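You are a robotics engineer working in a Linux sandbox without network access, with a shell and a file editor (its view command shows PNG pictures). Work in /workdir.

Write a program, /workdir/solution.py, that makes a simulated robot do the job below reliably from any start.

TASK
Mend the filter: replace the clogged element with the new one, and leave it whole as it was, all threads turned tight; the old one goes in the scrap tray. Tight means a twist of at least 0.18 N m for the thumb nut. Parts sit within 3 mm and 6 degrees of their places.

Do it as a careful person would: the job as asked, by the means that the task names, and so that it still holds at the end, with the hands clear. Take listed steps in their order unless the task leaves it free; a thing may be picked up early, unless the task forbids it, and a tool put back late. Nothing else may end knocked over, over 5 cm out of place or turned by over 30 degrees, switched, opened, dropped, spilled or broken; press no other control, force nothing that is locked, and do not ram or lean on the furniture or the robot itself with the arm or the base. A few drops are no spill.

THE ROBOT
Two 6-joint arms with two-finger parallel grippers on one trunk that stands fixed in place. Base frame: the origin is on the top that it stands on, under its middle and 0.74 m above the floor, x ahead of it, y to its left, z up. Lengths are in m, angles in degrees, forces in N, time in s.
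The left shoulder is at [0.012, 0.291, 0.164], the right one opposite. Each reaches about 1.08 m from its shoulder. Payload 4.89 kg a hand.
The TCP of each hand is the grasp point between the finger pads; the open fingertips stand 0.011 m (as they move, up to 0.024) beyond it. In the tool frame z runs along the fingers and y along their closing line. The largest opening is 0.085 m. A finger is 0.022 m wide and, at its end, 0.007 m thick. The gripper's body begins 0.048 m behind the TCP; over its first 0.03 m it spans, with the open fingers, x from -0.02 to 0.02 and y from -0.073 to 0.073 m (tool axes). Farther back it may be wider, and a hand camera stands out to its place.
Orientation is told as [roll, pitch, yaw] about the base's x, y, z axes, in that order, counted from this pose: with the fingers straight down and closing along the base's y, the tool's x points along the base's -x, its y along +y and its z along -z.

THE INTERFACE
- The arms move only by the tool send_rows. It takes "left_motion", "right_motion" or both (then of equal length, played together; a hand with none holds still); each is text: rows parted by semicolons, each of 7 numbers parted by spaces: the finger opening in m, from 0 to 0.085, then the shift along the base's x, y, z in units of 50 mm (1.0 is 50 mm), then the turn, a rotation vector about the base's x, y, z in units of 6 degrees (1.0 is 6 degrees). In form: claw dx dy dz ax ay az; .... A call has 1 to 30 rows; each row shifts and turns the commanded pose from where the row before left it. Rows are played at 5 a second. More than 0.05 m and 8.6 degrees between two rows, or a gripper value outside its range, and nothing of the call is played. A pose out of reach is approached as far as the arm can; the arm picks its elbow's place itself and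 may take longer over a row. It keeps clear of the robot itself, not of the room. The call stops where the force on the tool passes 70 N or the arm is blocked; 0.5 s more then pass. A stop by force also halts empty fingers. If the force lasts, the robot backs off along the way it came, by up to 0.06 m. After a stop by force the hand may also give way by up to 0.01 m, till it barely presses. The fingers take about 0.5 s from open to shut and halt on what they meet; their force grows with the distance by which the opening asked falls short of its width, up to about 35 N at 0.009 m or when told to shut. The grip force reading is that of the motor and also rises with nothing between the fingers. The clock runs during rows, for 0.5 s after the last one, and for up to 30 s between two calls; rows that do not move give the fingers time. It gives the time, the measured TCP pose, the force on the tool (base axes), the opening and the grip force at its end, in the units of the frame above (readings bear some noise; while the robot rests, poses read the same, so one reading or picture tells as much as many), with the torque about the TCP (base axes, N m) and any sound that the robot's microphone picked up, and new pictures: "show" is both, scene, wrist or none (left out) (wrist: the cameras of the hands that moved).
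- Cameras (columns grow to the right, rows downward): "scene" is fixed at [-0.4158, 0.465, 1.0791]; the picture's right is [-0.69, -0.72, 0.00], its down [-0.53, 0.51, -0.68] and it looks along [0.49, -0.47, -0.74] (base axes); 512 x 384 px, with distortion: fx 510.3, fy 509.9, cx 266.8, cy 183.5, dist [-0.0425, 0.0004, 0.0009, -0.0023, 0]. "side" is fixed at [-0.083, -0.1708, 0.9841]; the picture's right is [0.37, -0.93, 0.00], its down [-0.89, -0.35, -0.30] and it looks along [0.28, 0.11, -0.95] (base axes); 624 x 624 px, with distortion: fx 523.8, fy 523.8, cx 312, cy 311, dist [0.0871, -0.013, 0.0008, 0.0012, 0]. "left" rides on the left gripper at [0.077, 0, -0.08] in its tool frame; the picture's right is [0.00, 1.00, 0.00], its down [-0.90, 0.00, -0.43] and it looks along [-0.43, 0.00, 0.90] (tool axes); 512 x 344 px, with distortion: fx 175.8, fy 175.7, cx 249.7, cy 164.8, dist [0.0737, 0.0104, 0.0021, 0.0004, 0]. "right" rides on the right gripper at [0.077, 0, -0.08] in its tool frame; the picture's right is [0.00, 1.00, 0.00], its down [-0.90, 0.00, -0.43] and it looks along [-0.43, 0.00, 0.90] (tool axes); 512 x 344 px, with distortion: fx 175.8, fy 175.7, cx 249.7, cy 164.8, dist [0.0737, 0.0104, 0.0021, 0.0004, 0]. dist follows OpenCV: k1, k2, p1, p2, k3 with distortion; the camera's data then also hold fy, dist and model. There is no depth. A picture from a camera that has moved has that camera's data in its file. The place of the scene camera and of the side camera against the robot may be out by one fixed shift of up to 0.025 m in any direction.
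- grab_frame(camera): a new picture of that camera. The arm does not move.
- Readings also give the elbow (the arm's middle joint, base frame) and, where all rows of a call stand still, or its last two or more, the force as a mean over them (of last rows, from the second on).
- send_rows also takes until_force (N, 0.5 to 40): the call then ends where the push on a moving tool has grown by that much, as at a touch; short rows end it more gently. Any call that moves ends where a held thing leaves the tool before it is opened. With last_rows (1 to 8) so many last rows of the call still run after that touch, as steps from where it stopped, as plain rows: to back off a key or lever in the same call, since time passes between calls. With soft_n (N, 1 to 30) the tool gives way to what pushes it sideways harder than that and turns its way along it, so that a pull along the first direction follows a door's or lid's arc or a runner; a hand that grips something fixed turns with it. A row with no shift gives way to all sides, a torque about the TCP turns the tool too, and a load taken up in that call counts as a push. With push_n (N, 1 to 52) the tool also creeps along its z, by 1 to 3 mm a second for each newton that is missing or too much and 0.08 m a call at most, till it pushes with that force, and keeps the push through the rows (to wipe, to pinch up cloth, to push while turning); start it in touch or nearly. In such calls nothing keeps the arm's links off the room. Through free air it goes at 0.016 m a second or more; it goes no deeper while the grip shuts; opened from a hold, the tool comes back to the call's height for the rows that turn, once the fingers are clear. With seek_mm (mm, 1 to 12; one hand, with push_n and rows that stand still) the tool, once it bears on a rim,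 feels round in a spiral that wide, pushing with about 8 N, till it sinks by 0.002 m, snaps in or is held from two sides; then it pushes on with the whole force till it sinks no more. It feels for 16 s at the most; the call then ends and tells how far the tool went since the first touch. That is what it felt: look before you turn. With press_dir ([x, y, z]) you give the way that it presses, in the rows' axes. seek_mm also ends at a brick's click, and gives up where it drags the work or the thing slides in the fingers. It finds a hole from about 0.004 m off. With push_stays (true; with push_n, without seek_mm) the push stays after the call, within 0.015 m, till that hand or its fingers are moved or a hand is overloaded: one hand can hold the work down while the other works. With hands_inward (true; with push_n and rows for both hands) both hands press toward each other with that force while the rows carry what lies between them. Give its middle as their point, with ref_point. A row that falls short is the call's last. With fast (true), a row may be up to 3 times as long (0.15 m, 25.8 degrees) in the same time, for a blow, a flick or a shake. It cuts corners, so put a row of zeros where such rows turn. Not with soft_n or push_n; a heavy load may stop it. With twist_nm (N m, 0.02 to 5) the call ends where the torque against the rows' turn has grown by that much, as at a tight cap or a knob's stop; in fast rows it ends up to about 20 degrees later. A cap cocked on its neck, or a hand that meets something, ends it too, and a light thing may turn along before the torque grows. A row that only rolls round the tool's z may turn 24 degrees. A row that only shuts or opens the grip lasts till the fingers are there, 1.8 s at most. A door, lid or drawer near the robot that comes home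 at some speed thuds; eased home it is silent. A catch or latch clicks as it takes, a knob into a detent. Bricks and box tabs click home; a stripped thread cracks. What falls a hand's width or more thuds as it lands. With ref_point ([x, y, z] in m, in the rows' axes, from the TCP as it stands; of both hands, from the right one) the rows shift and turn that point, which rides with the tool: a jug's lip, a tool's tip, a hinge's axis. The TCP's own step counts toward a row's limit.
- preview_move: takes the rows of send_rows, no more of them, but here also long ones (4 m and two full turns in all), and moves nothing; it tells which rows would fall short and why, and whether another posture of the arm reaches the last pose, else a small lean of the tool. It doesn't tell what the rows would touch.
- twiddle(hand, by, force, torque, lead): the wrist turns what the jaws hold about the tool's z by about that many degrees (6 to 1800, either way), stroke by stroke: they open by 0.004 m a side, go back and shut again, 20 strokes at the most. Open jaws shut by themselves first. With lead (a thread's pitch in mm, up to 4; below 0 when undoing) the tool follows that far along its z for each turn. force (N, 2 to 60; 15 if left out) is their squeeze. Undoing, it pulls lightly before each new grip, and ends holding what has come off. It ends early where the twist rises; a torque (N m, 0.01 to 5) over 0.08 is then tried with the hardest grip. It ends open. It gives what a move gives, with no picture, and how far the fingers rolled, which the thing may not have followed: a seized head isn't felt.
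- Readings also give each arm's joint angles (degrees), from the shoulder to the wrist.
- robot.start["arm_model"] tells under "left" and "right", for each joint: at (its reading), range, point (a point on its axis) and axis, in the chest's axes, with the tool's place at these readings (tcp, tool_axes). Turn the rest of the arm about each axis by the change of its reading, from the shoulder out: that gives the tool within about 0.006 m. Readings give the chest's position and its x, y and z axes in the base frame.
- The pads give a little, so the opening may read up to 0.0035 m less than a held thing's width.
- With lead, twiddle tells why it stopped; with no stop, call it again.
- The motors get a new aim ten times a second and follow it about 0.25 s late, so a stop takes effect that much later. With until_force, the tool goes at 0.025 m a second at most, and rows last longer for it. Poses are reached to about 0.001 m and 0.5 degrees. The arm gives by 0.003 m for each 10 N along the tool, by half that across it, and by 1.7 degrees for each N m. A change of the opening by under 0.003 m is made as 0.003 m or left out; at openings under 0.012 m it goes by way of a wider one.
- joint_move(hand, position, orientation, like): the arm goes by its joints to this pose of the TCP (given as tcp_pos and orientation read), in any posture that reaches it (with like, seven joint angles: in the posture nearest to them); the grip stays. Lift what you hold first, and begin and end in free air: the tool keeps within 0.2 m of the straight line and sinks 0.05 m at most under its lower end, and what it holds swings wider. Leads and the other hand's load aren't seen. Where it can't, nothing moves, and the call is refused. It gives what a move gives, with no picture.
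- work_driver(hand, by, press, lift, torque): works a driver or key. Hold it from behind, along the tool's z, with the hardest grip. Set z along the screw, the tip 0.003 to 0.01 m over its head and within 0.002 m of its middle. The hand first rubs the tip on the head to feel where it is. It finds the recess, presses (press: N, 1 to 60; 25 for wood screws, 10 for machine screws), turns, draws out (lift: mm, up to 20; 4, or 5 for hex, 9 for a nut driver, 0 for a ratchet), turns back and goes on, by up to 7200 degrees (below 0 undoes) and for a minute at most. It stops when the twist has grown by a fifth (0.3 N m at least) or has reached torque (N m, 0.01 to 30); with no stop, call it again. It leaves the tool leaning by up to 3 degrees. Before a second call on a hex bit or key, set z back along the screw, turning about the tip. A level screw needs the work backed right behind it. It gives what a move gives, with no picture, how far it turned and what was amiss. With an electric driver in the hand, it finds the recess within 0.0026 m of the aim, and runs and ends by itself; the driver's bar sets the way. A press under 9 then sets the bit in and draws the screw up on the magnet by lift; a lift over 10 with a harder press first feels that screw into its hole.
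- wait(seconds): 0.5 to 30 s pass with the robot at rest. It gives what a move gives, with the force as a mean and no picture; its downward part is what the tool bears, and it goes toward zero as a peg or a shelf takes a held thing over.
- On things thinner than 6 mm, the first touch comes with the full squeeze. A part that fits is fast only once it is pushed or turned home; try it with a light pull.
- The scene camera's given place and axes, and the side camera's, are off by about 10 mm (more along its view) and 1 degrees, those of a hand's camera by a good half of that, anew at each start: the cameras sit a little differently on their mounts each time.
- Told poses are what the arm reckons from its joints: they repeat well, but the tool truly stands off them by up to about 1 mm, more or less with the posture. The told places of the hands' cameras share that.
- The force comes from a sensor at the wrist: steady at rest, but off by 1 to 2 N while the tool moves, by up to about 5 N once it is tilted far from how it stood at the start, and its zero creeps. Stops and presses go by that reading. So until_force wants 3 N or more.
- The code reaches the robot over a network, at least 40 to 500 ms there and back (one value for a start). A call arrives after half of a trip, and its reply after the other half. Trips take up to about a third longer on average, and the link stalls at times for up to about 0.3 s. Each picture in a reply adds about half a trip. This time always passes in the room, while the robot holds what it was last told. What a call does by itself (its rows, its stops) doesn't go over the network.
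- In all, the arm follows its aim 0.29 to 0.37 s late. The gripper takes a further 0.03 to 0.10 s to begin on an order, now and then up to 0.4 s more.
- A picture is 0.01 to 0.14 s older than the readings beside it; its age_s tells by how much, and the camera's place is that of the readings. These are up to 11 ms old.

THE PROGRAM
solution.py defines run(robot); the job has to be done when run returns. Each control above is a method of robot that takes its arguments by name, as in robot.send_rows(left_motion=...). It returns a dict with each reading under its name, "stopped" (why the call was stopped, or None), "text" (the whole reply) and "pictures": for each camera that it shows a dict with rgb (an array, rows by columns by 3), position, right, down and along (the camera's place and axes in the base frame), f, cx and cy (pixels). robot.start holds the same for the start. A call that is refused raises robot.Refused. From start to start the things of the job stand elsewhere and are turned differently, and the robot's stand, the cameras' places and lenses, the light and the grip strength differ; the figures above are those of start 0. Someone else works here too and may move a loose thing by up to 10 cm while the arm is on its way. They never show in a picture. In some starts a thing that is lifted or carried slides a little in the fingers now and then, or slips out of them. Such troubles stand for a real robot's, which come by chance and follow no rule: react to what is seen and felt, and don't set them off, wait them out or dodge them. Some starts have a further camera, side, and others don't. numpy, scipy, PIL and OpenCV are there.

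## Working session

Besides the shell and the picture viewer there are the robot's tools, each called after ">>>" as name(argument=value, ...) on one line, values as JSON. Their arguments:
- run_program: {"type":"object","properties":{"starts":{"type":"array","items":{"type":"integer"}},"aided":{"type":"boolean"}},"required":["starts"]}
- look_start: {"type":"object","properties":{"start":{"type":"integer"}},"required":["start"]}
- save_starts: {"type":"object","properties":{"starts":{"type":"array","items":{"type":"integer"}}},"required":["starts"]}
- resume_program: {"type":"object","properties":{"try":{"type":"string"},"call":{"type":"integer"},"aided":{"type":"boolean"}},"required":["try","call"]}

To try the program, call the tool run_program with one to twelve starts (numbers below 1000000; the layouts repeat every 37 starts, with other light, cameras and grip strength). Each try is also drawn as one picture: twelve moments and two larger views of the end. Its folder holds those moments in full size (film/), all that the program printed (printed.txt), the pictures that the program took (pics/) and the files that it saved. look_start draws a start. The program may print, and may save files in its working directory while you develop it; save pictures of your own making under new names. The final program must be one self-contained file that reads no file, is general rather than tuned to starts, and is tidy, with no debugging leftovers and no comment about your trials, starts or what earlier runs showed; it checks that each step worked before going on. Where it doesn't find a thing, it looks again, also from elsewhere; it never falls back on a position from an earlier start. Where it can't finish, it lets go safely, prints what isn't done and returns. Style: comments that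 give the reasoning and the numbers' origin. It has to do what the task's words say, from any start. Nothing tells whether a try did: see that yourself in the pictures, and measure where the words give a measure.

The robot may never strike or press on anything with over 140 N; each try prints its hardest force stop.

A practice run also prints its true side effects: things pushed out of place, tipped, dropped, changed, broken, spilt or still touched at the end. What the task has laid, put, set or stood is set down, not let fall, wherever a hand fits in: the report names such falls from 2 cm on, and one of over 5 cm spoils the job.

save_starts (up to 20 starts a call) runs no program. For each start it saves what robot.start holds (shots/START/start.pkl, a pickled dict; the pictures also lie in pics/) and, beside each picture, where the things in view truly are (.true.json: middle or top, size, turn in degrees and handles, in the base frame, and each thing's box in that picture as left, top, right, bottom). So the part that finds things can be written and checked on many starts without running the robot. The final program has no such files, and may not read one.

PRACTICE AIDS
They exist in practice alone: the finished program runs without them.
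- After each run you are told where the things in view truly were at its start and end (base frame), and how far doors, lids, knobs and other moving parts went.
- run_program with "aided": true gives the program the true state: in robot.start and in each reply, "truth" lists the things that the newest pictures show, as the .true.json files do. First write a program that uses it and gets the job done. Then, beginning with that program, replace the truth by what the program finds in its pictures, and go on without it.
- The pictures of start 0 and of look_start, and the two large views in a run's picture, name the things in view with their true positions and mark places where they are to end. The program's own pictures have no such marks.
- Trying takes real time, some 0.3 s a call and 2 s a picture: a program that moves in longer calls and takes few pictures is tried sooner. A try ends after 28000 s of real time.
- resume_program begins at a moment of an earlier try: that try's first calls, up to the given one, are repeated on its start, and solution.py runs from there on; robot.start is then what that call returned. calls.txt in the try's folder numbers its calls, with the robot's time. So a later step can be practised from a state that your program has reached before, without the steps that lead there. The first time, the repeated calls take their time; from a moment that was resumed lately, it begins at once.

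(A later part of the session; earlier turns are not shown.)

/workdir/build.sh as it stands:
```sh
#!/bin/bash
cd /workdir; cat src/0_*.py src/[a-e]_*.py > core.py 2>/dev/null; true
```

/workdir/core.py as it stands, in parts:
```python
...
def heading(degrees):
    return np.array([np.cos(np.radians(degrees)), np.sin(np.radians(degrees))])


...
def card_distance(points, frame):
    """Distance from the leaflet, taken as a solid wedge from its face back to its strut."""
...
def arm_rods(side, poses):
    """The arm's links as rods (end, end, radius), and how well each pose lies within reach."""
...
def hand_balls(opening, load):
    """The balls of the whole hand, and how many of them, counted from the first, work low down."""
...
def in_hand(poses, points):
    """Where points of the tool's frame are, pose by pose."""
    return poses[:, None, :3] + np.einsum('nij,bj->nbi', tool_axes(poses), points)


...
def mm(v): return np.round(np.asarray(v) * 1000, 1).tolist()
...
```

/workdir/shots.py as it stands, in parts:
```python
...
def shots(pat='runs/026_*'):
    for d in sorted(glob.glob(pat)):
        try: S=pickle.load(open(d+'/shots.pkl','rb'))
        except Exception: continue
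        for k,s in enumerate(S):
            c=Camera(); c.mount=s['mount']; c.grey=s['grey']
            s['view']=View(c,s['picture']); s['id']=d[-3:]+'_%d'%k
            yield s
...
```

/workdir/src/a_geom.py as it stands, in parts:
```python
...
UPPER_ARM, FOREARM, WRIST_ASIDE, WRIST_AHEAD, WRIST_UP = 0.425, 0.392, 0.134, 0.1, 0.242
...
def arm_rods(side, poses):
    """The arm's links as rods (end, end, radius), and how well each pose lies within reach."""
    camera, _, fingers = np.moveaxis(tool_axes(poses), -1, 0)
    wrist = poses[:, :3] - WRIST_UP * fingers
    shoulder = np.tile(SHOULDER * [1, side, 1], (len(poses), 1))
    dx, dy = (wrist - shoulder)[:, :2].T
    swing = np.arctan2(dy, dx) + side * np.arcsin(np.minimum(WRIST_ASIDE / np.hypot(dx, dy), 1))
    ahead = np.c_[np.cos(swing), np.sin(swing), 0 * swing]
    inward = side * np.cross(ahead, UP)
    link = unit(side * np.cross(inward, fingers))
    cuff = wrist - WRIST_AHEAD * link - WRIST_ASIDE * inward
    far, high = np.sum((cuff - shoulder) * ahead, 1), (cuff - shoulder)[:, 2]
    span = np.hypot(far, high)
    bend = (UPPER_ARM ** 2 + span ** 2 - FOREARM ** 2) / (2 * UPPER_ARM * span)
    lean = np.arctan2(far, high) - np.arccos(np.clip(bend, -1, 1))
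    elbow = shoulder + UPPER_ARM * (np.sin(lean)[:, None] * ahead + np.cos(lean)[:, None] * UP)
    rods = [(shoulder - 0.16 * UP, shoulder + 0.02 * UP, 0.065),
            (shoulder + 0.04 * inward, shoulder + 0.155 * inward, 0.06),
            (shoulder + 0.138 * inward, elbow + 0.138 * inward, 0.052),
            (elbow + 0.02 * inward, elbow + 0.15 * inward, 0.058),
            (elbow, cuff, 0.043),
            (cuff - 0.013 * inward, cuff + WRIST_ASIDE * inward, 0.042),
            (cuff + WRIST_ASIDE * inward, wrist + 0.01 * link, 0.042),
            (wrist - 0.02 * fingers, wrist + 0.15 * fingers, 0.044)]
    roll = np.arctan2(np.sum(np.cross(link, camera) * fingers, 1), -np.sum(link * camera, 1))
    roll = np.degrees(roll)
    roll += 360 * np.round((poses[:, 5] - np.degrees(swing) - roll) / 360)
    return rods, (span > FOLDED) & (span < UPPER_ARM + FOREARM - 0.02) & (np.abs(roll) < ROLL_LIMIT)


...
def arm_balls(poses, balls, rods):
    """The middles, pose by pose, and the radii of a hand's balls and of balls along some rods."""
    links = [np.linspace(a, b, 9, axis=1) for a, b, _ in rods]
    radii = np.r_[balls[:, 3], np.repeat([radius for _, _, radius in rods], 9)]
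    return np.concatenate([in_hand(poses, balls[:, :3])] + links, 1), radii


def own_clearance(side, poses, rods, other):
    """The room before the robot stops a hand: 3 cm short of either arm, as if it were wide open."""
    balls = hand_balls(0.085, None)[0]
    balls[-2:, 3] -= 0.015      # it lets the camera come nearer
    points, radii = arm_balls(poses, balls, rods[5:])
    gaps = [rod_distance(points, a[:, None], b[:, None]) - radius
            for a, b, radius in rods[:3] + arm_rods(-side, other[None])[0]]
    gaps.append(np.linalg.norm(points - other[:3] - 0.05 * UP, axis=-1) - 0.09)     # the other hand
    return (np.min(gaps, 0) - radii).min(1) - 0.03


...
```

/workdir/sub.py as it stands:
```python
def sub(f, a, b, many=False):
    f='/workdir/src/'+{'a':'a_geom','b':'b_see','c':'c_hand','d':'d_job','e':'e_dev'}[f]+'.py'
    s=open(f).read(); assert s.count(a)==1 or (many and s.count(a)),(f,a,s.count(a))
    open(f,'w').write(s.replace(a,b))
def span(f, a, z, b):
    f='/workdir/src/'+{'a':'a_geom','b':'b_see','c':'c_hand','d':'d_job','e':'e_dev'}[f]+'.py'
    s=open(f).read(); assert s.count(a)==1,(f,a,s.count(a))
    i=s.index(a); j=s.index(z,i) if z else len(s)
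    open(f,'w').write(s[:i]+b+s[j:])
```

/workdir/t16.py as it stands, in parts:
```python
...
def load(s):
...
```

```bash
cd /workdir && L=runs/051_start174/log.txt; n=$(grep -n "MISHAP the bowl has left" $L | cut -d: -f1); sed -n "$((n-8)),$((n+75))p" $L | cut -c1-190; grep "^survey\|^tray" $L
```

```text
sight bowl [95.7, -80.2] [-0.1, -0.1] 0.81
FAULT shallow bowl 16.2
    l 514.9 [95.7, -80.3, 107.6] [-0.2, 0.2, -200.1] err [-0.0, -0.1, 0.4] F [-0.1, 0.3, 0.6] Tz -0.01 op 0.0708 
    l 518.7 [95.7, -80.4, 77.3] [-0.2, 0.2, -200.1] err [-0.0, -0.2, 0.1] F [0.2, 0.1, 0.7] Tz -0.01 op 0.0708 {'until_force': 6}
    l 520.6 [95.7, -80.4, 77.5] [-0.2, 0.2, -200.1] err [-0.0, -0.1, 0.2] F [-0.1, 1.3, 3.6] Tz -0.01 op 0.0529 
    l 522.6 [95.6, -80.3, 105.5] [-0.2, 0.2, -200.1] err [-0.1, -0.0, -0.8] F [0.1, 0.4, -0.3] Tz -0.04 op 0.0529 {'until_force': 15}
  travel [29.8, 32.0] 0.0 19.7 [[95.7, -80.3, 106.0], [95.6, -69.3, 106.0], [95.5, -58.4, 181.0], [95.4, -47.4, 198.0], [94.9, 40.2, 198.0]]
    l 524.2 [95.8, -55.9, 183.9] [0.1, 0.3, -188.1] err [0.9, -96.1, -14.1] F [0.4, 0.0, 0.5] Tz -0.02 op 0.0449  stopped in row 6 (left hand): the held thing left the tool; the commanded po
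MISHAP the bowl has left the fingers
    l 526.7 [95.6, -55.7, 234.1] [0.0, 0.3, -188.2] err [-0.2, 0.2, 0.2] F [-0.3, 0.1, 0.3] Tz -0.03 op 0.0449 
    l 527.7 [95.6, -55.7, 234.1] [0.0, 0.3, -188.2] err [-0.1, 0.1, 0.1] F [0.1, -0.1, 0.2] Tz -0.02 op 0.0559 
  travel [54.7, 34.4] 0.0 34.4 [[95.7, -55.8, 234.0], [95.6, -55.7, 234.0], [95.6, -55.7, 104.5]]
    l 530.6 [95.2, -55.4, 104.3] [-0.1, 0.2, -229.9] err [-0.4, 0.3, -0.2] F [0.1, 0.2, 0.7] Tz -0.01 op 0.0559 
  travel [34.4, 17.8] 0.0 17.8 [[95.4, -55.6, 104.4], [95.4, -55.6, 104.5], [95.6, -55.7, 104.5]]
    l 532.8 [95.8, -55.9, 104.5] [0.0, 0.3, -190.2] err [0.2, -0.2, -0.0] F [0.1, 0.5, 0.8] Tz -0.03 op 0.0559 
  travel [17.9, 21.6] 52.1 17.9 [[95.7, -55.8, 104.5], [95.7, -55.8, 156.6], [95.6, -55.7, 156.6], [95.6, -55.7, 104.5]]
    l 537.5 [95.6, -55.7, 104.8] [-0.1, -0.1, -69.9] err [0.0, 0.0, 0.3] F [0.6, 0.2, 0.5] Tz 0.01 op 0.0559 
examine bowl [95.6, -55.7] [105.7, -21.1, 25.1] [ 1.   -0.07 -0.05] 0.22
  travel [21.6, 104.0] 0.0 21.6 [[95.6, -55.7, 104.6], [95.6, -55.7, 280.0], [160.0, 0.0, 280.0]]
    l 543.7 [159.9, 0.2, 280.4] [-0.1, -0.3, -180.3] err [-0.1, 0.2, 0.4] F [-0.3, -0.2, 0.4] Tz -0.01 op 0.0559 
search bowl left 0 [-50.2, -242.2, 41.3] 0.78
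    l 545.5 [159.9, 0.2, 280.4] [-0.1, -0.3, -180.2] err [-0.1, 0.1, 0.2] F [-0.1, -0.2, 0.3] Tz -0.01 op 0.0559 
  travel [104.0, 17.0] 0.0 17.0 [[160.0, 0.1, 280.2], [-50.2, -242.2, 280.2], [-50.2, -242.2, 104.5]]
    l 549.1 [-50.9, -242.1, 104.7] [0.0, -0.2, -230.0] err [-0.7, 0.1, 0.2] F [-0.1, -0.1, 0.7] Tz -0.01 op 0.0559 
  travel [17.1, 36.7] 0.0 17.1 [[-50.5, -242.2, 104.6], [-50.2, -242.2, 104.6], [-50.2, -242.2, 104.5]]
    l 552.3 [-50.8, -242.1, 104.8] [0.2, -0.1, -150.0] err [-0.6, 0.1, 0.3] F [-0.6, 0.2, 0.0] Tz -0.01 op 0.0559 
  travel [36.9, 52.5] 0.0 36.9 [[-50.5, -242.2, 104.6], [-50.2, -242.2, 104.6], [-50.2, -242.2, 104.5]]
    l 555.5 [-50.7, -242.2, 104.5] [0.0, -0.1, -70.0] err [-0.5, 0.0, -0.0] F [-0.4, -0.3, 0.4] Tz -0.01 op 0.0559 
examine bowl [-50.2, -242.2] [-76.5, -253.5, 25.1] [ 0.83 -0.56 -0.05] 0.78
  travel [31.6, 104.0] 0.0 24.6 [[-50.4, -242.2, 104.5], [-50.4, -242.2, 280.0], [160.0, 0.0, 280.0]]
    l 561.4 [159.0, 0.9, 279.9] [0.1, 0.0, -180.2] err [-1.0, 0.9, -0.1] F [-0.4, -0.1, 0.3] Tz -0.01 op 0.0559 
tray False [-4.7, -1.1] 0.83
set right bowl left [-61.4, -263.6, 36.7] [   0.    0. -214.] 0.053 [50. 43.] [145.4, -77.5, 63.1] [   0.   50. -120.]
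    l 563.4 [159.3, 0.7, 279.6] [0.1, 0.0, -180.1] err [-0.3, 0.3, -0.4] F [-0.3, 0.0, 0.1] Tz -0.01 op 0.0708 
  travel [104.0, 10.9] 0.0 10.9 [[159.6, 0.4, 280.0], [-61.4, -263.6, 280.0], [-61.4, -263.6, 86.7]]
    l 567.1 [-62.0, -263.2, 86.3] [-0.1, 0.1, -214.0] err [-0.6, 0.4, -0.4] F [-0.1, 0.2, 0.4] Tz 0.0 op 0.0708 
    l 568.0 [-62.2, -263.3, 66.9] [-0.1, 0.1, -214.0] err [-0.8, 0.3, 0.2] F [-0.3, 0.1, 0.6] Tz 0.0 op 0.0708 
    l 571.8 [-61.7, -263.5, 36.4] [-0.1, 0.1, -214.0] err [-0.3, 0.1, -0.3] F [-0.2, -0.1, 0.3] Tz -0.02 op 0.0708 {'until_force': 6}
    l 573.4 [-61.7, -263.5, 36.5] [-0.1, 0.2, -214.0] err [-0.2, 0.1, -0.1] F [-0.1, -0.2, 0.1] Tz -0.01 op 0.0529 
    l 575.5 [-61.7, -263.0, 65.0] [-0.1, 0.1, -214.0] err [-0.2, 0.6, -0.6] F [0.0, 0.2, -0.8] Tz -0.03 op 0.0529 {'until_force': 15}
  travel [11.2, 30.7] 32.6 11.2 [[-61.6, -263.3, 65.3], [-61.6, -263.3, 67.4], [7.4, -201.4, 67.4], [16.0, -193.7, 84.1], [24.7, -185.9, 92.1], [59.2, -155.0, 92.1], [67.8, -147.2, 84.1], [1
    l 582.1 [144.8, -78.3, 92.0] [-0.3, 50.1, -120.4] err [-0.6, -0.8, -0.1] F [-0.6, -0.9, 1.8] Tz -0.03 op 0.0529 
    l 586.3 [145.2, -78.0, 61.6] [-0.3, 50.0, -120.3] err [-0.2, -0.5, 6.5] F [-0.8, -0.4, 2.9] Tz -0.04 op 0.0529 {'until_force': 4} stopped in row 18 (left hand): the force on the tool cha
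stand bowl True -1.5
    l 587.4 [145.2, -78.0, 61.5] [-0.3, 50.0, -120.3] err [0.0, 0.0, -0.1] F [-0.8, -0.6, 2.2] Tz -0.02 op 0.0715 
    l 589.0 [145.3, -77.6, 111.5] [-0.3, 49.9, -120.3] err [0.1, 0.4, -0.1] F [-0.8, -0.5, 1.7] Tz -0.06 op 0.0715 
    l 590.0 [145.3, -77.7, 111.4] [-0.3, 50.0, -120.3] err [0.1, 0.1, -0.2] F [-0.8, -0.5, 1.8] Tz -0.06 op 0.0568 
  travel [48.7, 65.2] 0.0 46.9 [[145.2, -77.8, 111.6], [145.2, -77.8, 111.6], [143.7, -80.4, 111.6], [143.7, -80.4, 104.5]]
    l 593.9 [143.4, -80.3, 104.6] [0.0, -0.1, -69.8] err [-0.3, 0.1, 0.1] F [-0.2, -0.2, 0.2] Tz 0.02 op 0.0568 
  travel [65.2, 47.9] 0.0 42.3 [[143.6, -80.4, 104.5], [143.7, -80.4, 104.5], [143.7, -80.4, 104.5]]
    l 597.1 [143.3, -80.3, 104.3] [0.0, -0.1, -149.9] err [-0.4, 0.1, -0.2] F [-0.5, 0.0, 0.1] Tz 0.0 op 0.0568 
  travel [47.7, 68.0] 0.0 47.7 [[143.6, -80.4, 104.4], [143.6, -80.4, 104.5], [143.7, -80.4, 104.5]]
    l 600.3 [143.2, -80.4, 104.1] [0.1, 0.0, -229.8] err [-0.5, 0.0, -0.4] F [0.3, 0.0, 0.2] Tz 0.01 op 0.0568 
examine bowl [143.7, -80.4] [156.5, -73.7, 25.2] [ 0.54  0.84 -0.  ] 0.73
set right bowl left [170.1, -52.2, 35.5] [ 0. 35. 58.] 0.053000000000000005 [-35.  20.] [96.8, -80.3, 66.8] [   0.  -35. -200.]
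    l 602.9 [143.2, -80.4, 104.1] [0.1, 0.0, -229.7] err [-0.3, 0.0, -0.2] F [0.0, 0.1, 0.1] Tz 0.0 op 0.0715 
  travel [35.7, 27.0] 0.0 27.0 [[143.5, -80.4, 104.3], [170.1, -52.2, 104.3], [170.1, -52.2, 104.3], [170.1, -52.2, 85.5]]
    l 612.9 [169.1, -51.5, 85.9] [0.1, 34.9, 57.9] err [-1.0, 0.7, 0.4] F [1.3, 0.1, -1.2] Tz -0.1 op 0.0715 
    l 613.7 [168.8, -51.6, 65.4] [0.2, 34.9, 57.9] err [-1.3, 0.6, -0.1] F [0.9, 0.2, -0.7] Tz -0.07 op 0.0715 
    l 617.4 [169.6, -52.1, 35.6] [0.1, 34.9, 57.9] err [-0.5, 0.1, 0.1] F [1.3, 0.1, -1.0] Tz -0.09 op 0.0715 {'until_force': 6} the left forearm leant on something, up to 4 N
    l 619.0 [169.6, -52.0, 35.6] [0.2, 34.8, 57.9] err [-0.3, 0.2, 0.1] F [1.3, 0.0, -1.0] Tz -0.1 op 0.0531 
    l 621.1 [169.5, -52.3, 64.0] [0.2, 34.8, 57.9] err [-0.4, -0.1, -0.5] F [1.9, 0.0, -2.2] Tz -0.17 op 0.0531 {'until_force': 15}
  travel [20.0, 27.1] 0.0 17.7 [[169.8, -52.2, 64.3], [169.8, -52.2, 72.6], [169.8, -52.2, 83.1], [169.8, -52.2, 83.1], [169.8, -52.2, 95.8], [169.8, -52.2, 95.8], [96.8, -80.3, 95.8], [96.8
    l 631.5 [96.5, -82.0, 96.0] [0.2, -35.0, -200.0] err [-0.3, -1.7, 0.2] F [-0.3, -0.2, -1.1] Tz -0.02 op 0.0529 
    l 635.4 [96.9, -81.0, 67.0] [0.2, -34.9, -200.0] err [0.1, -0.7, 8.2] F [-0.3, -0.8, 0.2] Tz -0.06 op 0.0529 {'until_force': 4} stopped in row 17 (left hand): the force on the tool chang
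stand bowl True 0.2
    l 636.4 [96.2, -80.3, 67.0] [0.2, -34.9, -200.0] err [-0.7, 0.7, 0.0] F [-0.2, -0.7, 0.1] Tz -0.05 op 0.0708 
    l 638.1 [96.2, -80.2, 117.1] [0.0, -35.1, -199.8] err [-0.7, 0.8, 0.1] F [-0.3, -0.4, 0.1] Tz -0.04 op 0.0713 
    l 639.1 [96.2, -80.2, 117.0] [0.0, -35.2, -199.8] err [-0.4, 0.5, -0.0] F [-0.1, -0.6, -0.2] Tz -0.04 op 0.0559 
  travel [27.5, 29.9] 0.0 27.5 [[96.6, -80.7, 117.0], [96.6, -80.7, 117.0], [96.1, -80.8, 117.0], [96.1, -80.8, 104.5]]
    l 642.0 [96.2, -80.4, 104.6] [-0.2, -0.1, -230.2] err [0.1, 0.4, 0.1] F [-0.2, -0.1, 0.7] Tz 0.01 op 0.0559 
  travel [29.9, 20.5] 0.0 20.5 [[96.1, -80.6, 104.5], [96.1, -80.8, 104.5], [96.1, -80.8, 104.5]]
    l 645.2 [96.2, -80.5, 104.4] [0.0, 0.0, -150.0] err [0.1, 0.3, -0.1] F [-0.2, 0.2, 0.2] Tz 0.0 op 0.0559 
  travel [20.4, 19.1] 0.0 19.1 [[96.1, -80.7, 104.5], [96.1, -80.7, 104.5], [96.1, -80.8, 104.5]]
    l 648.4 [96.1, -80.4, 104.4] [-0.1, -0.3, -70.1] err [0.0, 0.4, -0.1] F [0.4, -0.2, 0.4] Tz 0.0 op 0.0559 
examine bowl [96.1, -80.8] [119.7, -86.3, 31.3] [-0.    0.01  1.  ] 0.8
    l 650.8 [96.1, -80.4, 104.4] [-0.1, -0.3, -70.2] err [0.0, 0.2, -0.1] F [0.4, 0.2, 0.5] Tz 0.0 op 0.0713 
  travel [19.1, 35.2] 0.0 19.1 [[96.1, -80.6, 104.5], [96.1, -80.6, 114.5], [119.7, -86.3, 114.5]]
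    l 652.8 [119.8, -86.1, 114.8] [-0.4, -0.2, -110.0] err [0.1, 0.2, 0.3] F [-0.3, 0.4, -0.2] Tz -0.01 op 0.0713 
sight bowl [120.4, -86.3] [0.6, 0.0] 0.8
    l 653.9 [120.6, -86.0, 91.4] [-0.4, -0.2, -109.9] err [0.2, 0.3, 0.4] F [0.1, -0.2, 0.5] Tz 0.01 op 0.0708 
    l 657.7 [120.7, -85.9, 60.8] [-0.4, -0.2, -109.9] err [0.3, 0.4, -0.2] F [0.3, 0.7, 0.5] Tz 0.01 op 0.0708 {'until_force': 6}
    l 659.3 [120.7, -85.8, 61.0] [-0.4, -0.2, -109.9] err [0.2, 0.4, 0.1] F [0.0, 0.1, 0.3] Tz -0.01 op 0.0529 
    l 661.4 [120.5, -85.6, 89.7] [-0.4, -0.2, -109.9] err [0.0, 0.6, -0.2] F [-0.1, -0.1, -0.5] Tz -0.03 op 0.0529 {'until_force': 15}
survey [ 0.233 -0.029  8.   ] [ 0.103  0.04  10.   ] [  0.113  -0.227 -70.   ] [0.028 0.117 0.   ] [0.47 0.34 0.64 0.39]
tray False [-7.4, 3.6] 0.89
tray False [-7.4, 3.7] 0.89
tray False [-7.1, 3.8] 0.9
tray False [-7.3, 3.6] 0.9
tray False [-9.3, -3.3] 0.56
tray False [-8.9, -2.8] 0.65
tray False [-7.1, 4.5] 0.81
tray False [-7.0, 4.3] 0.82
tray False [-7.1, 4.4] 0.82
tray False [-7.2, 4.3] 0.81
tray False [-4.7, -1.1] 0.83
tray False [-5.1, -0.7] 0.82
tray False [-5.0, -0.9] 0.83
```

View /workdir/runs/051_start174/film.png

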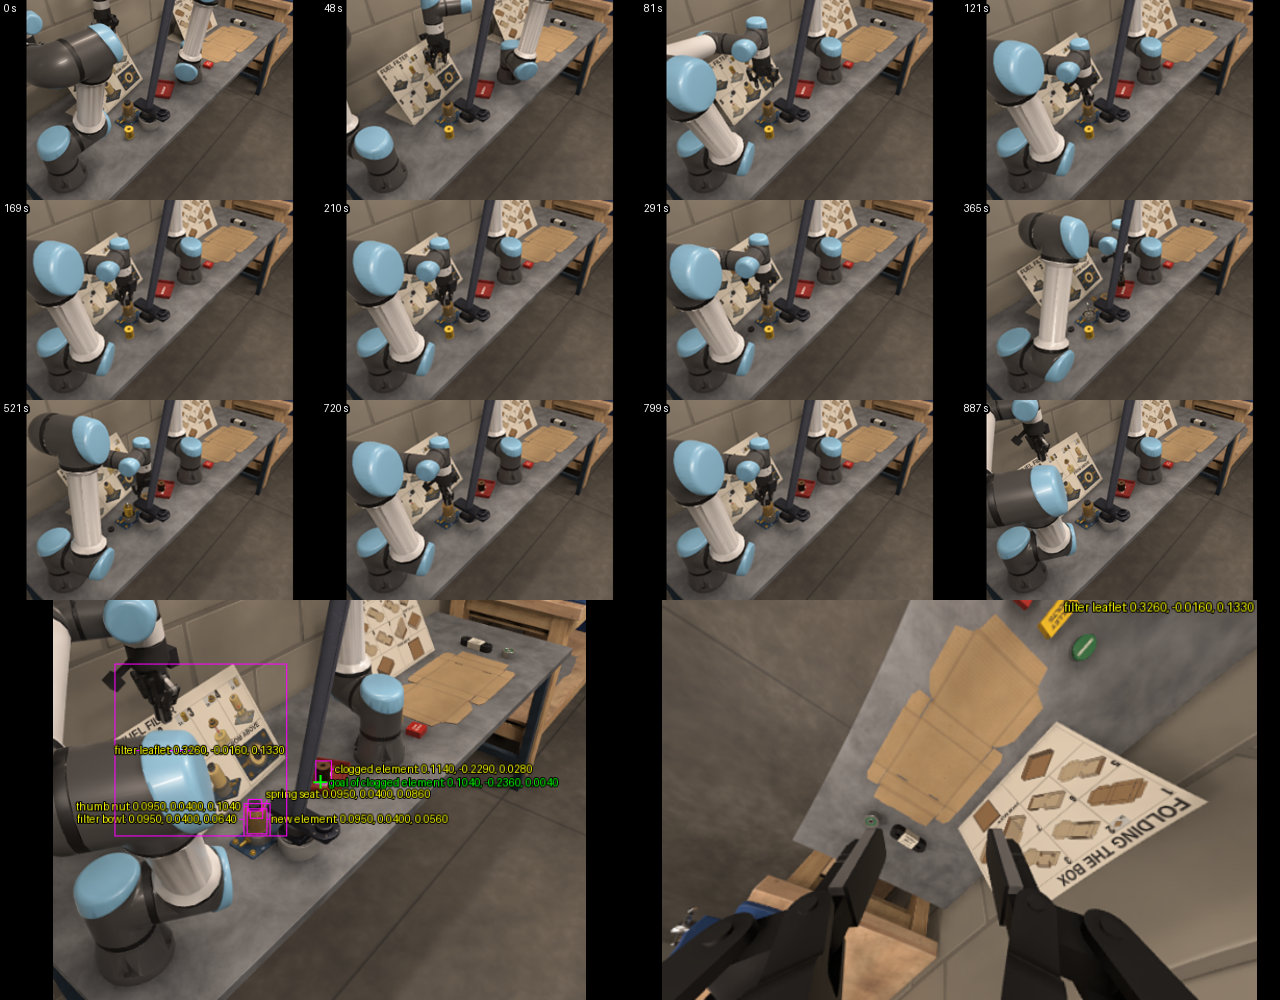

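```bash
cd /workdir && cp final_v2.py solution.py && grep -h "leant" runs/*/log.txt | cut -c1-60,100-220 | tail -12; grep -l "leant" runs/*/log.txt | tr '\n' ' '; python3 - <<'E'
from core import *
import pickle
turn=-81+90
card=np.r_[np.array([0.32,-0.014])-heading(turn)*0.099,turn]; print('true card',card)
sh=pickle.load(open('runs/051_start174/shots.pkl','rb')); print('believed',sh[-1]['card'])
pose=np.array([[0.1696,-0.0521,0.0356,0,35,58]])
rods,_=arm_rods(1,pose)
for k,(a,b,r) in enumerate(rods):
    p=np.linspace(a[0],b[0],9); d=card_distance(p,card)-r; e=card_distance(p,sh[-1]['card'])-r
    print(k,mm(a[0]),mm(b[0]),r,mm(d.min()),mm(e.min()),d.argmin())
balls,_=hand_balls(0.071,None); pts=in_hand(pose,balls[:,:3])[0]; d=card_distance(pts,card)-balls[:,3]; print(mm(d.min()),balls[d.argmin()])
st=pickle.load(open('shots/0/start.pkl','rb')); print(st['arm_model']['left'])
E
```

```text
    l 331.0 [159.1, 0.7, 279.8] [0.3, -0.4, -180.0] err [-0.01 op 0.0585  the left upper arm leant on something, up to 51 N hardest press of base, trunk or arm so far: 50 N
    r 536.9 [193.7, -172.2, 359.7] [-0.1, -0.1, 92.9] err [1 Tz -0.01 op 0.0712  the right upper arm leant on something, up to 37 N hardest press of base, trunk or arm so far: 37 N 
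    r 548.0 [179.9, -176.8, 407.3] [0.0, 0.0, 91.2] err [1340.02 op 0.0559  the right upper arm leant on something, up to 82 N hardest press of base, trunk or arm so far: 82 N stops
    r 554.9 [196.8, -174.0, 300.8] [1.1, 1.3, 69.8] err [14.0.02 op 0.0559  the right upper arm leant on something, up to 114 N hardest press of base, trunk or arm so far: 109 N sto
    r 561.0 [196.8, -174.7, 104.2] [0.0, 0.0, 69.9] err [0.0.0 op 0.0559  the right upper arm leant on something, up to 7 N hardest press of base, trunk or arm so far: 109 N stops s
    r 575.4 [208.9, -173.4, 255.4] [0.3, 0.0, 199.9] err [48Tz 0.0 op 0.0559  the right upper arm leant on something, up to 88 N hardest press of base, trunk or arm so far: 109 N st
    r 679.6 [94.7, -163.1, 359.7] [0.3, -0.5, 119.5] err [-90.0 op 0.0707  the right upper arm leant on something, up to 134 N hardest press of base, trunk or arm so far: 129 N stop
    l 617.4 [169.6, -52.1, 35.6] [0.1, 34.9, 57.9] err [-0.5 op 0.0715 {'until_force': 6} the left forearm leant on something, up to 4 N
runs/027_start6/log.txt runs/034_start154/log.txt runs/051_start174/log.txt true card [ 0.22221885 -0.02948701  9.        ]
believed [ 0.22297618 -0.02785653  8.        ]
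0 [60.0, 420.0, 4.0] [60.0, 420.0, 184.0] 0.065 209.5 209.7 0
1 [32.7, 390.8, 164.0] [-45.8, 306.7, 164.0] 0.06 238.5 240.6 1
2 [-34.2, 319.1, 164.0] [45.4, 244.8, 574.8] 0.052 255.3 258.1 0
3 [125.9, 331.1, 574.8] [37.2, 236.1, 574.8] 0.058 336.6 339.3 0
4 [139.6, 345.7, 574.8] [262.2, 231.2, 220.5] 0.043 11.4 14.5 8
5 [271.0, 240.7, 220.5] [170.7, 133.3, 220.5] 0.042 12.5 15.8 1
6 [170.7, 133.3, 220.5] [250.4, 58.8, 235.2] 0.042 34.3 36.5 8
7 [249.2, 75.3, 250.2] [197.6, -7.3, 111.0] 0.044 27.6 28.8 8
14.8 [ 0.     -0.0523 -0.058   0.02  ]
{'at': [20.55, -2.3, 0.0, 96.07, 93.74, 90.04, 20.53], 'range': [[-170.0, 170.0], [-95.0, 112.0], [0.0, 0.0], [2.0, 164.0], [-66.0, 273.0], [-170.0, 170.0], [-175.0, 175.0]], 'point': [[0.06, 0.42, 0.0], [0.0116, 0.2908, 0.0], [0.0116, 0.2908, 0.0], [0.0415, 0.4194, 0.4247], [0.4078, 0.2822, 0.399], [0.3632, 0.1632, 0.399], [0.4569, 0.1282, 0.2989]], 'axis': [[0.0, 0.0, -1.0], [0.351, 0.9364, 0.0], [0.0, 0.0, 0.0], [0.351, 0.9364, 0.0], [-0.351, -0.9364, 0.0], [0.9364, -0.351, -0.0004], [0.0001, -0.0007, 1.0]], 'slides': [False, False, False, False, False, False, False], 'tcp': [0.4568, 0.1283, 0.1569], 'tool_axes': [[-1.0, 0.0004, 0.0001], [0.0004, 1.0, 0.0007], [-0.0001, 0.0007, -1.0]]}
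```

```bash
cd /workdir && python3 - <<'E'
from sub import *
sub('a', '''            (elbow, cuff, 0.043),
            (cuff - 0.013 * inward, cuff + WRIST_ASIDE * inward, 0.042),
''', '''            (elbow, cuff, 0.043),
            (cuff - 0.03 * inward, cuff, 0.042),    # long enough to cover the rim of its flat cap
            (cuff - 0.013 * inward, cuff + WRIST_ASIDE * inward, 0.042),
''')
sub('a', "arm_balls(poses, balls, rods[5:])", "arm_balls(poses, balls, rods[6:])")
E
./build.sh; nproc; (ALL=1 python3 mock.py 0 '[0]' > /tmp/mock0.txt 2>&1 &); (ALL=1 python3 mock.py 0.3 '[1]' > /tmp/mock1b.txt 2>&1 &);  python3 mock.py 0.4 '[2]' | cut -c1-250; sleep 20; tail -1 /tmp/mock0.txt /tmp/mock1b.txt; diff <(awk '{print $1,$2,$4,$6}' /tmp/mock1.txt) <(awk '{print $1,$2,$4,$6}' /tmp/mock1b.txt)
```

```text
2
37 of 37tail: option used in invalid context -- 1
```

```bash
cd /workdir && for f in /tmp/mock0.txt /tmp/mock1b.txt; do tail -n1 $f; awk '{print $8}' $f | sort -n | uniq -c | tr '\n' ' '; echo; awk '{print $6}' $f | sort -n | uniq -c | tr '\n' ' '; echo; done; python3 final.py; diff final_v2.py solution.py
```

```text
37 of 37
      1       37 10.8 
      1       32 2       5 4 
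37 of 37
      1        1 10.1      36 10.8 
      1       29 2       8 4 
undefined set() lines 1722
44a45,49
>     @property
>     def carry(self):
>         """How high it is carried over things: it may slide down by all that the pads have of it."""
>         return self.bite + 0.005
> 
76c81
< CARRY = 0.015       # the clearance at which a part is carried over the bench and past things
---
> NARROW = 0.015      # the same with a load, which had better be kept low
146c151
<     return grip_height(part, STUD_TOP + CARRY + part.height)
---
>     return grip_height(part, STUD_TOP + part.carry + part.height)
293a299
>             (cuff - 0.03 * inward, cuff, 0.042),    # long enough to cover the rim of its flat cap
324a331,335
> def in_hand(poses, points):
>     """Where points of the tool's frame are, pose by pose."""
>     return poses[:, None, :3] + np.einsum('nij,bj->nbi', tool_axes(poses), points)
> 
> 
327d337
<     hand = poses[:, None, :3] + np.einsum('nij,bj->nbi', tool_axes(poses), balls[:, :3])
330c340
<     return np.concatenate([hand] + links, 1), radii
---
>     return np.concatenate([in_hand(poses, balls[:, :3])] + links, 1), radii
337c347
<     points, radii = arm_balls(poses, balls, rods[5:])
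---
>     points, radii = arm_balls(poses, balls, rods[6:])
401a412,419
>     def room_below(self, poses, load):
>         """The room that a load would have at each pose, had it slid down to the very fingertips."""
>         part, middle, axis = load.part, load.lie[:3], load.lie[3:]
>         ends = [circle(middle + end * part.height * axis, axis, share * part.radius)
>                 for end in (-0.5, 0.5) for share in (0.4, 1)]
>         points = in_hand(poses, np.concatenate(ends)) - part.bite * UP
>         return np.minimum(self.distance(points), points[..., 2]).min(1)
> 
929c947
<         step = 0.002 if self.aim[2] - pose[2] < 0.035 else 0.004
---
>         step = 0.002 if self.aim[2] - pose[2] < 0.04 else 0.004
1049c1067
<         margin = CARRY if hand.load else AMPLE
---
>         margin = NARROW if hand.load else AMPLE
1056c1074,1077
<             return room - np.clip(np.minimum(*wanted), SCANT, margin) + 0.002
---
>             room = room - np.clip(np.minimum(*wanted), SCANT, margin) + 0.002
>             if hand.load:
>                 room = np.minimum(room, self.bench.room_below(poses, hand.load) - SCANT)
>             return room
1365c1386
<         goal = lifted(hand.at(), CARRY)
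---
>         goal = lifted(hand.at(), part.carry)
1402c1423
<                 self.travel(lifted(place, CARRY))
---
>                 self.travel(lifted(place, part.carry))
1459c1480,1481
<         pose = self.free_spot(self.hand, self.hand.load)
---
>         load = self.hand.load
>         pose = self.free_spot(self.hand, load)
1461,1462c1483,1484
<             raise Unfinished(f'there is no free place for the {self.hand.load.part.name}')
<         self.travel(lifted(pose, CARRY))
---
>             raise Unfinished(f'there is no free place for the {load.part.name}')
>         self.travel(lifted(pose, load.part.carry))
1599c1621
<             self.travel(lifted(pose, TRAY_RIM - TRAY_FLOOR + CARRY))
---
>             self.travel(lifted(pose, TRAY_RIM - TRAY_FLOOR + part.carry))
```

```bash
cd /workdir && cp solution.py final_v3.py
```

```text
(no output)
```

>>> run_program(starts=[205,206,207,208,209,210,211,212,213,214,215,216])

```text
start 205: the program ran to its end; ended at 1105 s after 464 calls; force stops 0; side effects: none; picture: runs/052_start205/film.png
truly, at the start (base frame, m): new element middle [0.083, 0.171, 0.024], turned -130.0 degrees; spring seat middle [0.145, 0.09, 0.086], turned -90.0 degrees; filter bowl middle [0.145, 0.09, 0.064], turned -90.0 degrees; thumb nut middle [0.145, 0.09, 0.104], turned -90.0 degrees; clogged element middle [0.145, 0.09, 0.056], turned -90.0 degrees; scrap tray top [0.057, -0.142, 0.004], turned -119.0 degrees; filter leaflet middle [0.389, 0.011, 0.133], turned -91.0 degrees; light switch rocker middle [0.534, 0.3, 0.453], turned to 7.0 degrees (shut -7.0, open 7.0)
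truly, at the end (base frame, m): new element middle [0.145, 0.09, 0.056], turned -170.0 degrees; spring seat middle [0.144, 0.09, 0.086], turned -63.0 degrees; filter bowl middle [0.146, 0.09, 0.064], turned -80.0 degrees; thumb nut middle [0.145, 0.09, 0.104], turned -180.0 degrees; clogged element middle [0.063, -0.141, 0.028], turned -89.0 degrees; scrap tray top [0.057, -0.142, 0.004], turned -119.0 degrees; filter leaflet middle [0.389, 0.011, 0.133], turned -91.0 degrees; light switch rocker middle [0.534, 0.3, 0.453], turned to 7.0 degrees (shut -7.0, open 7.0)
truly, parts that move: light switch rocker turns from -7 (shut) to 7 (open) degrees: 7 at the start, 7 to 7 on the way, 7 at the end
Trying again: the spring seat has left the fingers.
Trying again: the spring seat does not stand where it should.
Trying again: the thumb nut has left the fingers.
Done: the filter is whole, its nut is tight and the old element is in the tray.

start 206: the program ran to its end; ended at 636 s after 327 calls; force stops 0; side effects: none; picture: runs/052_start206/film.png
truly, at the start (base frame, m): new element middle [0.136, 0.082, 0.024], turned -120.0 degrees; spring seat middle [0.145, -0.01, 0.086], turned -90.0 degrees; filter bowl middle [0.145, -0.01, 0.064], turned -90.0 degrees; thumb nut middle [0.145, -0.01, 0.104], turned -90.0 degrees; clogged element middle [0.145, -0.01, 0.056], turned -90.0 degrees; scrap tray top [0.142, -0.196, 0.004], turned -74.0 degrees; light switch rocker middle [0.534, 0.2, 0.453], turned to 7.0 degrees (shut -7.0, open 7.0); filter leaflet middle [0.364, 0.104, 0.133], turned -99.0 degrees
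truly, at the end (base frame, m): new element middle [0.145, -0.01, 0.056], turned -170.0 degrees; spring seat middle [0.145, -0.01, 0.086], turned -89.0 degrees; filter bowl middle [0.145, -0.011, 0.064], turned -87.0 degrees; thumb nut middle [0.145, -0.01, 0.104], turned -119.0 degrees; clogged element middle [0.146, -0.187, 0.028], turned -91.0 degrees; scrap tray top [0.142, -0.196, 0.004], turned -74.0 degrees; filter leaflet middle [0.364, 0.104, 0.133], turned -99.0 degrees; light switch rocker middle [0.534, 0.2, 0.453], turned to 7.0 degrees (shut -7.0, open 7.0)
truly, parts that move: light switch rocker turns from -7 (shut) to 7 (open) degrees: 7 at the start, 7 to 7 on the way, 7 at the end
Done: the filter is whole, its nut is tight and the old element is in the tray.

start 207: the program ran to its end; ended at 590 s after 325 calls; force stops 0; side effects: none; picture: runs/052_start207/film.png
truly, at the start (base frame, m): new element middle [0.021, 0.175, 0.024], turned -7.0 degrees; spring seat middle [0.145, 0.09, 0.086], turned -90.0 degrees; filter bowl middle [0.145, 0.09, 0.064], turned -90.0 degrees; thumb nut middle [0.145, 0.09, 0.104], turned -90.0 degrees; clogged element middle [0.145, 0.09, 0.056], turned -90.0 degrees; scrap tray top [0.138, -0.097, 0.004], turned -83.0 degrees; light switch rocker middle [0.534, 0.3, 0.453], turned to 7.0 degrees (shut -7.0, open 7.0); filter leaflet middle [0.358, -0.035, 0.133], turned -91.0 degrees
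truly, at the end (base frame, m): new element middle [0.145, 0.09, 0.056], turned -7.0 degrees; spring seat middle [0.145, 0.09, 0.086], turned -75.0 degrees; filter bowl middle [0.145, 0.091, 0.064], turned -80.0 degrees; thumb nut middle [0.145, 0.09, 0.104], turned -57.0 degrees; clogged element middle [0.138, -0.089, 0.028], turned -84.0 degrees; scrap tray top [0.138, -0.097, 0.004], turned -83.0 degrees; filter leaflet middle [0.358, -0.035, 0.133], turned -91.0 degrees; scrap tray middle [0.138, -0.097, 0.013], turned -83.0 degrees
truly, parts that move: light switch rocker turns from -7 (shut) to 7 (open) degrees: 7 at the start, 7 to 7 on the way, 7 at the end
Done: the filter is whole, its nut is tight and the old element is in the tray.

start 208: the program ran to its end; ended at 609 s after 322 calls; force stops 0; side effects: none; picture: runs/052_start208/film.png
truly, at the start (base frame, m): new element middle [0.011, 0.118, 0.024], turned 178.0 degrees; spring seat middle [0.145, -0.01, 0.086], turned -90.0 degrees; filter bowl middle [0.145, -0.01, 0.064], turned -90.0 degrees; thumb nut middle [0.145, -0.01, 0.104], turned -90.0 degrees; clogged element middle [0.145, -0.01, 0.056], turned -90.0 degrees; scrap tray top [0.102, -0.234, 0.004], turned -58.0 degrees; light switch rocker middle [0.533, 0.2, 0.453], turned to 7.0 degrees (shut -7.0, open 7.0); filter leaflet middle [0.353, 0.034, 0.133], turned -93.0 degrees
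truly, at the end (base frame, m): new element middle [0.146, -0.01, 0.056], turned 169.0 degrees; spring seat middle [0.146, -0.01, 0.086], turned -89.0 degrees; filter bowl middle [0.145, -0.011, 0.064], turned -90.0 degrees; thumb nut middle [0.145, -0.01, 0.104], turned -57.0 degrees; clogged element middle [0.107, -0.228, 0.028], turned -91.0 degrees; scrap tray top [0.102, -0.234, 0.004], turned -58.0 degrees; filter leaflet middle [0.353, 0.034, 0.133], turned -93.0 degrees; light switch rocker middle [0.533, 0.2, 0.453], turned to 7.0 degrees (shut -7.0, open 7.0)
truly, parts that move: light switch rocker turns from -7 (shut) to 7 (open) degrees: 7 at the start, 7 to 7 on the way, 7 at the end
Done: the filter is whole, its nut is tight and the old element is in the tray.

start 209: the program ran to its end; ended at 603 s after 315 calls; force stops 0; side effects: none; picture: runs/052_start209/film.png
truly, at the start (base frame, m): new element middle [0.161, 0.147, 0.024], turned -160.0 degrees; spring seat middle [0.145, -0.01, 0.086], turned -90.0 degrees; filter bowl middle [0.145, -0.01, 0.064], turned -90.0 degrees; thumb nut middle [0.145, -0.01, 0.104], turned -90.0 degrees; clogged element middle [0.145, -0.01, 0.056], turned -90.0 degrees; scrap tray top [0.184, -0.178, 0.004], turned -103.0 degrees; light switch rocker middle [0.534, 0.2, 0.453], turned to 7.0 degrees (shut -7.0, open 7.0); filter leaflet middle [0.393, 0.031, 0.133], turned -84.0 degrees; scrap tray middle [0.184, -0.178, 0.013], turned -103.0 degrees
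truly, at the end (base frame, m): new element middle [0.145, -0.01, 0.056], turned -159.0 degrees; spring seat middle [0.145, -0.011, 0.086], turned -72.0 degrees; filter bowl middle [0.145, -0.01, 0.064], turned -90.0 degrees; thumb nut middle [0.145, -0.01, 0.104], turned -57.0 degrees; clogged element middle [0.192, -0.173, 0.028], turned -90.0 degrees; scrap tray top [0.184, -0.178, 0.004], turned -103.0 degrees; light switch rocker middle [0.534, 0.2, 0.453], turned to 7.0 degrees (shut -7.0, open 7.0); filter leaflet middle [0.393, 0.031, 0.133], turned -84.0 degrees
truly, parts that move: light switch rocker turns from -7 (shut) to 7 (open) degrees: 7 at the start, 7 to 7 on the way, 7 at the end
Done: the filter is whole, its nut is tight and the old element is in the tray.

start 210: the program ran to its end; ended at 629 s after 318 calls; force stops 0; side effects: none; picture: runs/052_start210/film.png
truly, at the start (base frame, m): new element middle [0.058, 0.081, 0.024], turned 175.0 degrees; spring seat middle [0.145, 0.09, 0.086], turned -90.0 degrees; filter bowl middle [0.145, 0.09, 0.064], turned -90.0 degrees; thumb nut middle [0.145, 0.09, 0.104], turned -90.0 degrees; clogged element middle [0.145, 0.09, 0.056], turned -90.0 degrees; scrap tray top [0.078, -0.165, 0.004], turned -89.0 degrees; filter leaflet middle [0.386, 0.027, 0.133], turned -79.0 degrees; grease tin middle [0.255, -0.535, 0.012], turned -90.0 degrees
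truly, at the end (base frame, m): new element middle [0.145, 0.09, 0.056], turned 165.0 degrees; spring seat middle [0.145, 0.089, 0.086], turned -89.0 degrees; filter bowl middle [0.145, 0.089, 0.064], turned -90.0 degrees; thumb nut middle [0.145, 0.09, 0.104], turned -39.0 degrees; clogged element middle [0.079, -0.159, 0.028], turned -91.0 degrees; scrap tray top [0.078, -0.165, 0.004], turned -89.0 degrees; filter leaflet middle [0.386, 0.027, 0.133], turned -79.0 degrees
Done: the filter is whole, its nut is tight and the old element is in the tray.

start 211: the program ran to its end; ended at 737 s after 452 calls; force stops 0; side effects: none; picture: runs/052_start211/film.png
truly, at the start (base frame, m): new element middle [0.016, 0.118, 0.024], turned -178.0 degrees; spring seat middle [0.095, 0.04, 0.086], turned -90.0 degrees; filter bowl middle [0.095, 0.04, 0.064], turned -90.0 degrees; thumb nut middle [0.095, 0.04, 0.104], turned -90.0 degrees; clogged element middle [0.095, 0.04, 0.056], turned -90.0 degrees; scrap tray top [0.102, -0.23, 0.004], turned -65.0 degrees; filter leaflet middle [0.32, -0.014, 0.133], turned -81.0 degrees; scrap tray middle [0.102, -0.23, 0.013], turned -65.0 degrees
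truly, at the end (base frame, m): new element middle [0.095, 0.04, 0.056], turned 114.0 degrees; spring seat middle [0.094, 0.04, 0.086], turned -84.0 degrees; filter bowl middle [0.096, 0.04, 0.064], turned -90.0 degrees; thumb nut middle [0.095, 0.04, 0.104], turned -91.0 degrees; clogged element middle [0.104, -0.227, 0.028], turned -91.0 degrees; scrap tray top [0.102, -0.23, 0.004], turned -65.0 degrees; filter leaflet middle [0.32, -0.014, 0.133], turned -81.0 degrees
truly, parts that move: brown box lid flap turns from 90 (shut) to 0 (open) degrees: 0 at the start, 0 to 0 on the way, 0 at the end
Done: the filter is whole, its nut is tight and the old element is in the tray.

start 212: the program ran to its end; ended at 701 s after 338 calls; force stops 0; side effects: none; picture: runs/052_start212/film.png
truly, at the start (base frame, m): new element middle [0.15, 0.191, 0.024], turned -137.0 degrees; spring seat middle [0.145, 0.09, 0.086], turned -90.0 degrees; filter bowl middle [0.145, 0.09, 0.064], turned -90.0 degrees; thumb nut middle [0.145, 0.09, 0.104], turned -90.0 degrees; clogged element middle [0.145, 0.09, 0.056], turned -90.0 degrees; scrap tray top [0.149, -0.169, 0.004], turned -98.0 degrees; light switch rocker middle [0.534, 0.3, 0.453], turned to 7.0 degrees (shut -7.0, open 7.0); filter leaflet middle [0.377, -0.003, 0.133], turned -85.0 degrees
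truly, at the end (base frame, m): new element middle [0.145, 0.09, 0.056], turned -56.0 degrees; spring seat middle [0.145, 0.09, 0.086], turned -109.0 degrees; filter bowl middle [0.146, 0.09, 0.064], turned -91.0 degrees; thumb nut middle [0.145, 0.09, 0.104], turned -59.0 degrees; clogged element middle [0.153, -0.166, 0.028], turned -89.0 degrees; scrap tray top [0.149, -0.169, 0.004], turned -98.0 degrees; filter leaflet middle [0.377, -0.003, 0.133], turned -85.0 degrees; scrap tray middle [0.149, -0.169, 0.013], turned -98.0 degrees
truly, parts that move: light switch rocker turns from -7 (shut) to 7 (open) degrees: 7 at the start, 7 to 7 on the way, 7 at the end
Trying again: the new element does not go home.
Done: the filter is whole, its nut is tight and the old element is in the tray.

start 213: the program ran to its end; ended at 616 s after 347 calls; force stops 0; side effects: none; picture: runs/052_start213/film.png
truly, at the start (base frame, m): new element middle [0.249, 0.073, 0.024], turned 7.0 degrees; spring seat middle [0.145, -0.01, 0.086], turned -90.0 degrees; filter bowl middle [0.145, -0.01, 0.064], turned -90.0 degrees; thumb nut middle [0.145, -0.01, 0.104], turned -90.0 degrees; clogged element middle [0.145, -0.01, 0.056], turned -90.0 degrees; scrap tray top [0.185, -0.208, 0.004], turned -80.0 degrees; filter leaflet middle [0.409, -0.075, 0.133], turned -93.0 degrees; scrap tray middle [0.185, -0.208, 0.013], turned -80.0 degrees
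truly, at the end (base frame, m): new element middle [0.145, -0.01, 0.056], turned 7.0 degrees; spring seat middle [0.145, -0.011, 0.086], turned -149.0 degrees; filter bowl middle [0.145, -0.011, 0.064], turned -90.0 degrees; thumb nut middle [0.145, -0.01, 0.104], turned -45.0 degrees; clogged element middle [0.187, -0.206, 0.028], turned -91.0 degrees; scrap tray top [0.185, -0.208, 0.004], turned -80.0 degrees; filter leaflet middle [0.409, -0.075, 0.133], turned -93.0 degrees
Trying again: the spring seat does not stand where it should.
Done: the filter is whole, its nut is tight and the old element is in the tray.

start 214: the program ran to its end; ended at 563 s after 325 calls; force stops 0; side effects: none; picture: runs/052_start214/film.png
truly, at the start (base frame, m): new element middle [0.152, 0.138, 0.024], turned 90.0 degrees; filter bowl middle [0.145, -0.01, 0.064], turned -90.0 degrees; thumb nut middle [0.145, -0.01, 0.104], turned -90.0 degrees; clogged element middle [0.145, -0.01, 0.056], turned -90.0 degrees; scrap tray top [0.088, -0.214, 0.004], turned -111.0 degrees; light switch rocker middle [0.533, 0.2, 0.453], turned to 7.0 degrees (shut -7.0, open 7.0); filter leaflet middle [0.35, -0.026, 0.133], turned -86.0 degrees
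truly, at the end (base frame, m): new element middle [0.145, -0.01, 0.056], turned 90.0 degrees; spring seat middle [0.145, -0.01, 0.086], turned -89.0 degrees; filter bowl middle [0.145, -0.011, 0.064], turned -85.0 degrees; thumb nut middle [0.145, -0.01, 0.104], turned -48.0 degrees; clogged element middle [0.095, -0.21, 0.028], turned -91.0 degrees; scrap tray top [0.088, -0.214, 0.004], turned -111.0 degrees; light switch rocker middle [0.533, 0.2, 0.453], turned to 7.0 degrees (shut -7.0, open 7.0); filter leaflet middle [0.35, -0.026, 0.133], turned -86.0 degrees
truly, parts that move: light switch rocker turns from -7 (shut) to 7 (open) degrees: 7 at the start, 7 to 7 on the way, 7 at the end
Done: the filter is whole, its nut is tight and the old element is in the tray.

start 215: the program ran to its end; ended at 794 s after 350 calls; force stops 0; side effects: none; picture: runs/052_start215/film.png
truly, at the start (base frame, m): new element middle [0.133, 0.141, 0.024], turned 177.0 degrees; spring seat middle [0.145, -0.01, 0.086], turned -90.0 degrees; filter bowl middle [0.145, -0.01, 0.064], turned -90.0 degrees; thumb nut middle [0.145, -0.01, 0.104], turned -90.0 degrees; clogged element middle [0.145, -0.01, 0.056], turned -90.0 degrees; scrap tray top [0.097, -0.179, 0.004], turned -114.0 degrees; light switch rocker middle [0.534, 0.2, 0.453], turned to 7.0 degrees (shut -7.0, open 7.0); filter leaflet middle [0.356, -0.098, 0.133], turned -89.0 degrees; scrap tray middle [0.097, -0.179, 0.013], turned -114.0 degrees
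truly, at the end (base frame, m): new element middle [0.145, -0.01, 0.056], turned 176.0 degrees; spring seat middle [0.146, -0.01, 0.086], turned -118.0 degrees; filter bowl middle [0.145, -0.01, 0.064], turned -90.0 degrees; thumb nut middle [0.145, -0.01, 0.104], turned -52.0 degrees; clogged element middle [0.103, -0.18, 0.028], turned -91.0 degrees; scrap tray top [0.097, -0.179, 0.004], turned -114.0 degrees; light switch rocker middle [0.534, 0.2, 0.453], turned to 7.0 degrees (shut -7.0, open 7.0); filter leaflet middle [0.356, -0.098, 0.133], turned -89.0 degrees
truly, parts that move: light switch rocker turns from -7 (shut) to 7 (open) degrees: 7 at the start, 7 to 7 on the way, 7 at the end
Trying again: the spring seat does not stand where it should.
Done: the filter is whole, its nut is tight and the old element is in the tray.

start 216: the program ran to its end; ended at 830 s after 383 calls; force stops 0; side effects: none; picture: runs/052_start216/film.png
truly, at the start (base frame, m): new element middle [0.199, 0.259, 0.024], turned 66.0 degrees; spring seat middle [0.145, -0.01, 0.086], turned -90.0 degrees; filter bowl middle [0.145, -0.01, 0.064], turned -90.0 degrees; thumb nut middle [0.145, -0.01, 0.104], turned -90.0 degrees; clogged element middle [0.145, -0.01, 0.056], turned -90.0 degrees; filter leaflet middle [0.363, -0.097, 0.133], turned -84.0 degrees
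truly, at the end (base frame, m): new element middle [0.145, -0.01, 0.056], turned 66.0 degrees; spring seat middle [0.145, -0.01, 0.086], turned -91.0 degrees; filter bowl middle [0.146, -0.01, 0.064], turned -10.0 degrees; thumb nut middle [0.145, -0.01, 0.104], turned -54.0 degrees; clogged element middle [0.048, -0.262, 0.028], turned -61.0 degrees; scrap tray top [0.046, -0.265, 0.004], turned -77.0 degrees; filter leaflet middle [0.363, -0.097, 0.133], turned -84.0 degrees; scrap tray middle [0.046, -0.265, 0.013], turned -77.0 degrees
Trying again: the bowl does not go home.
Trying again: the bowl does not go home.
Done: the filter is whole, its nut is tight and the old element is in the tray.
```

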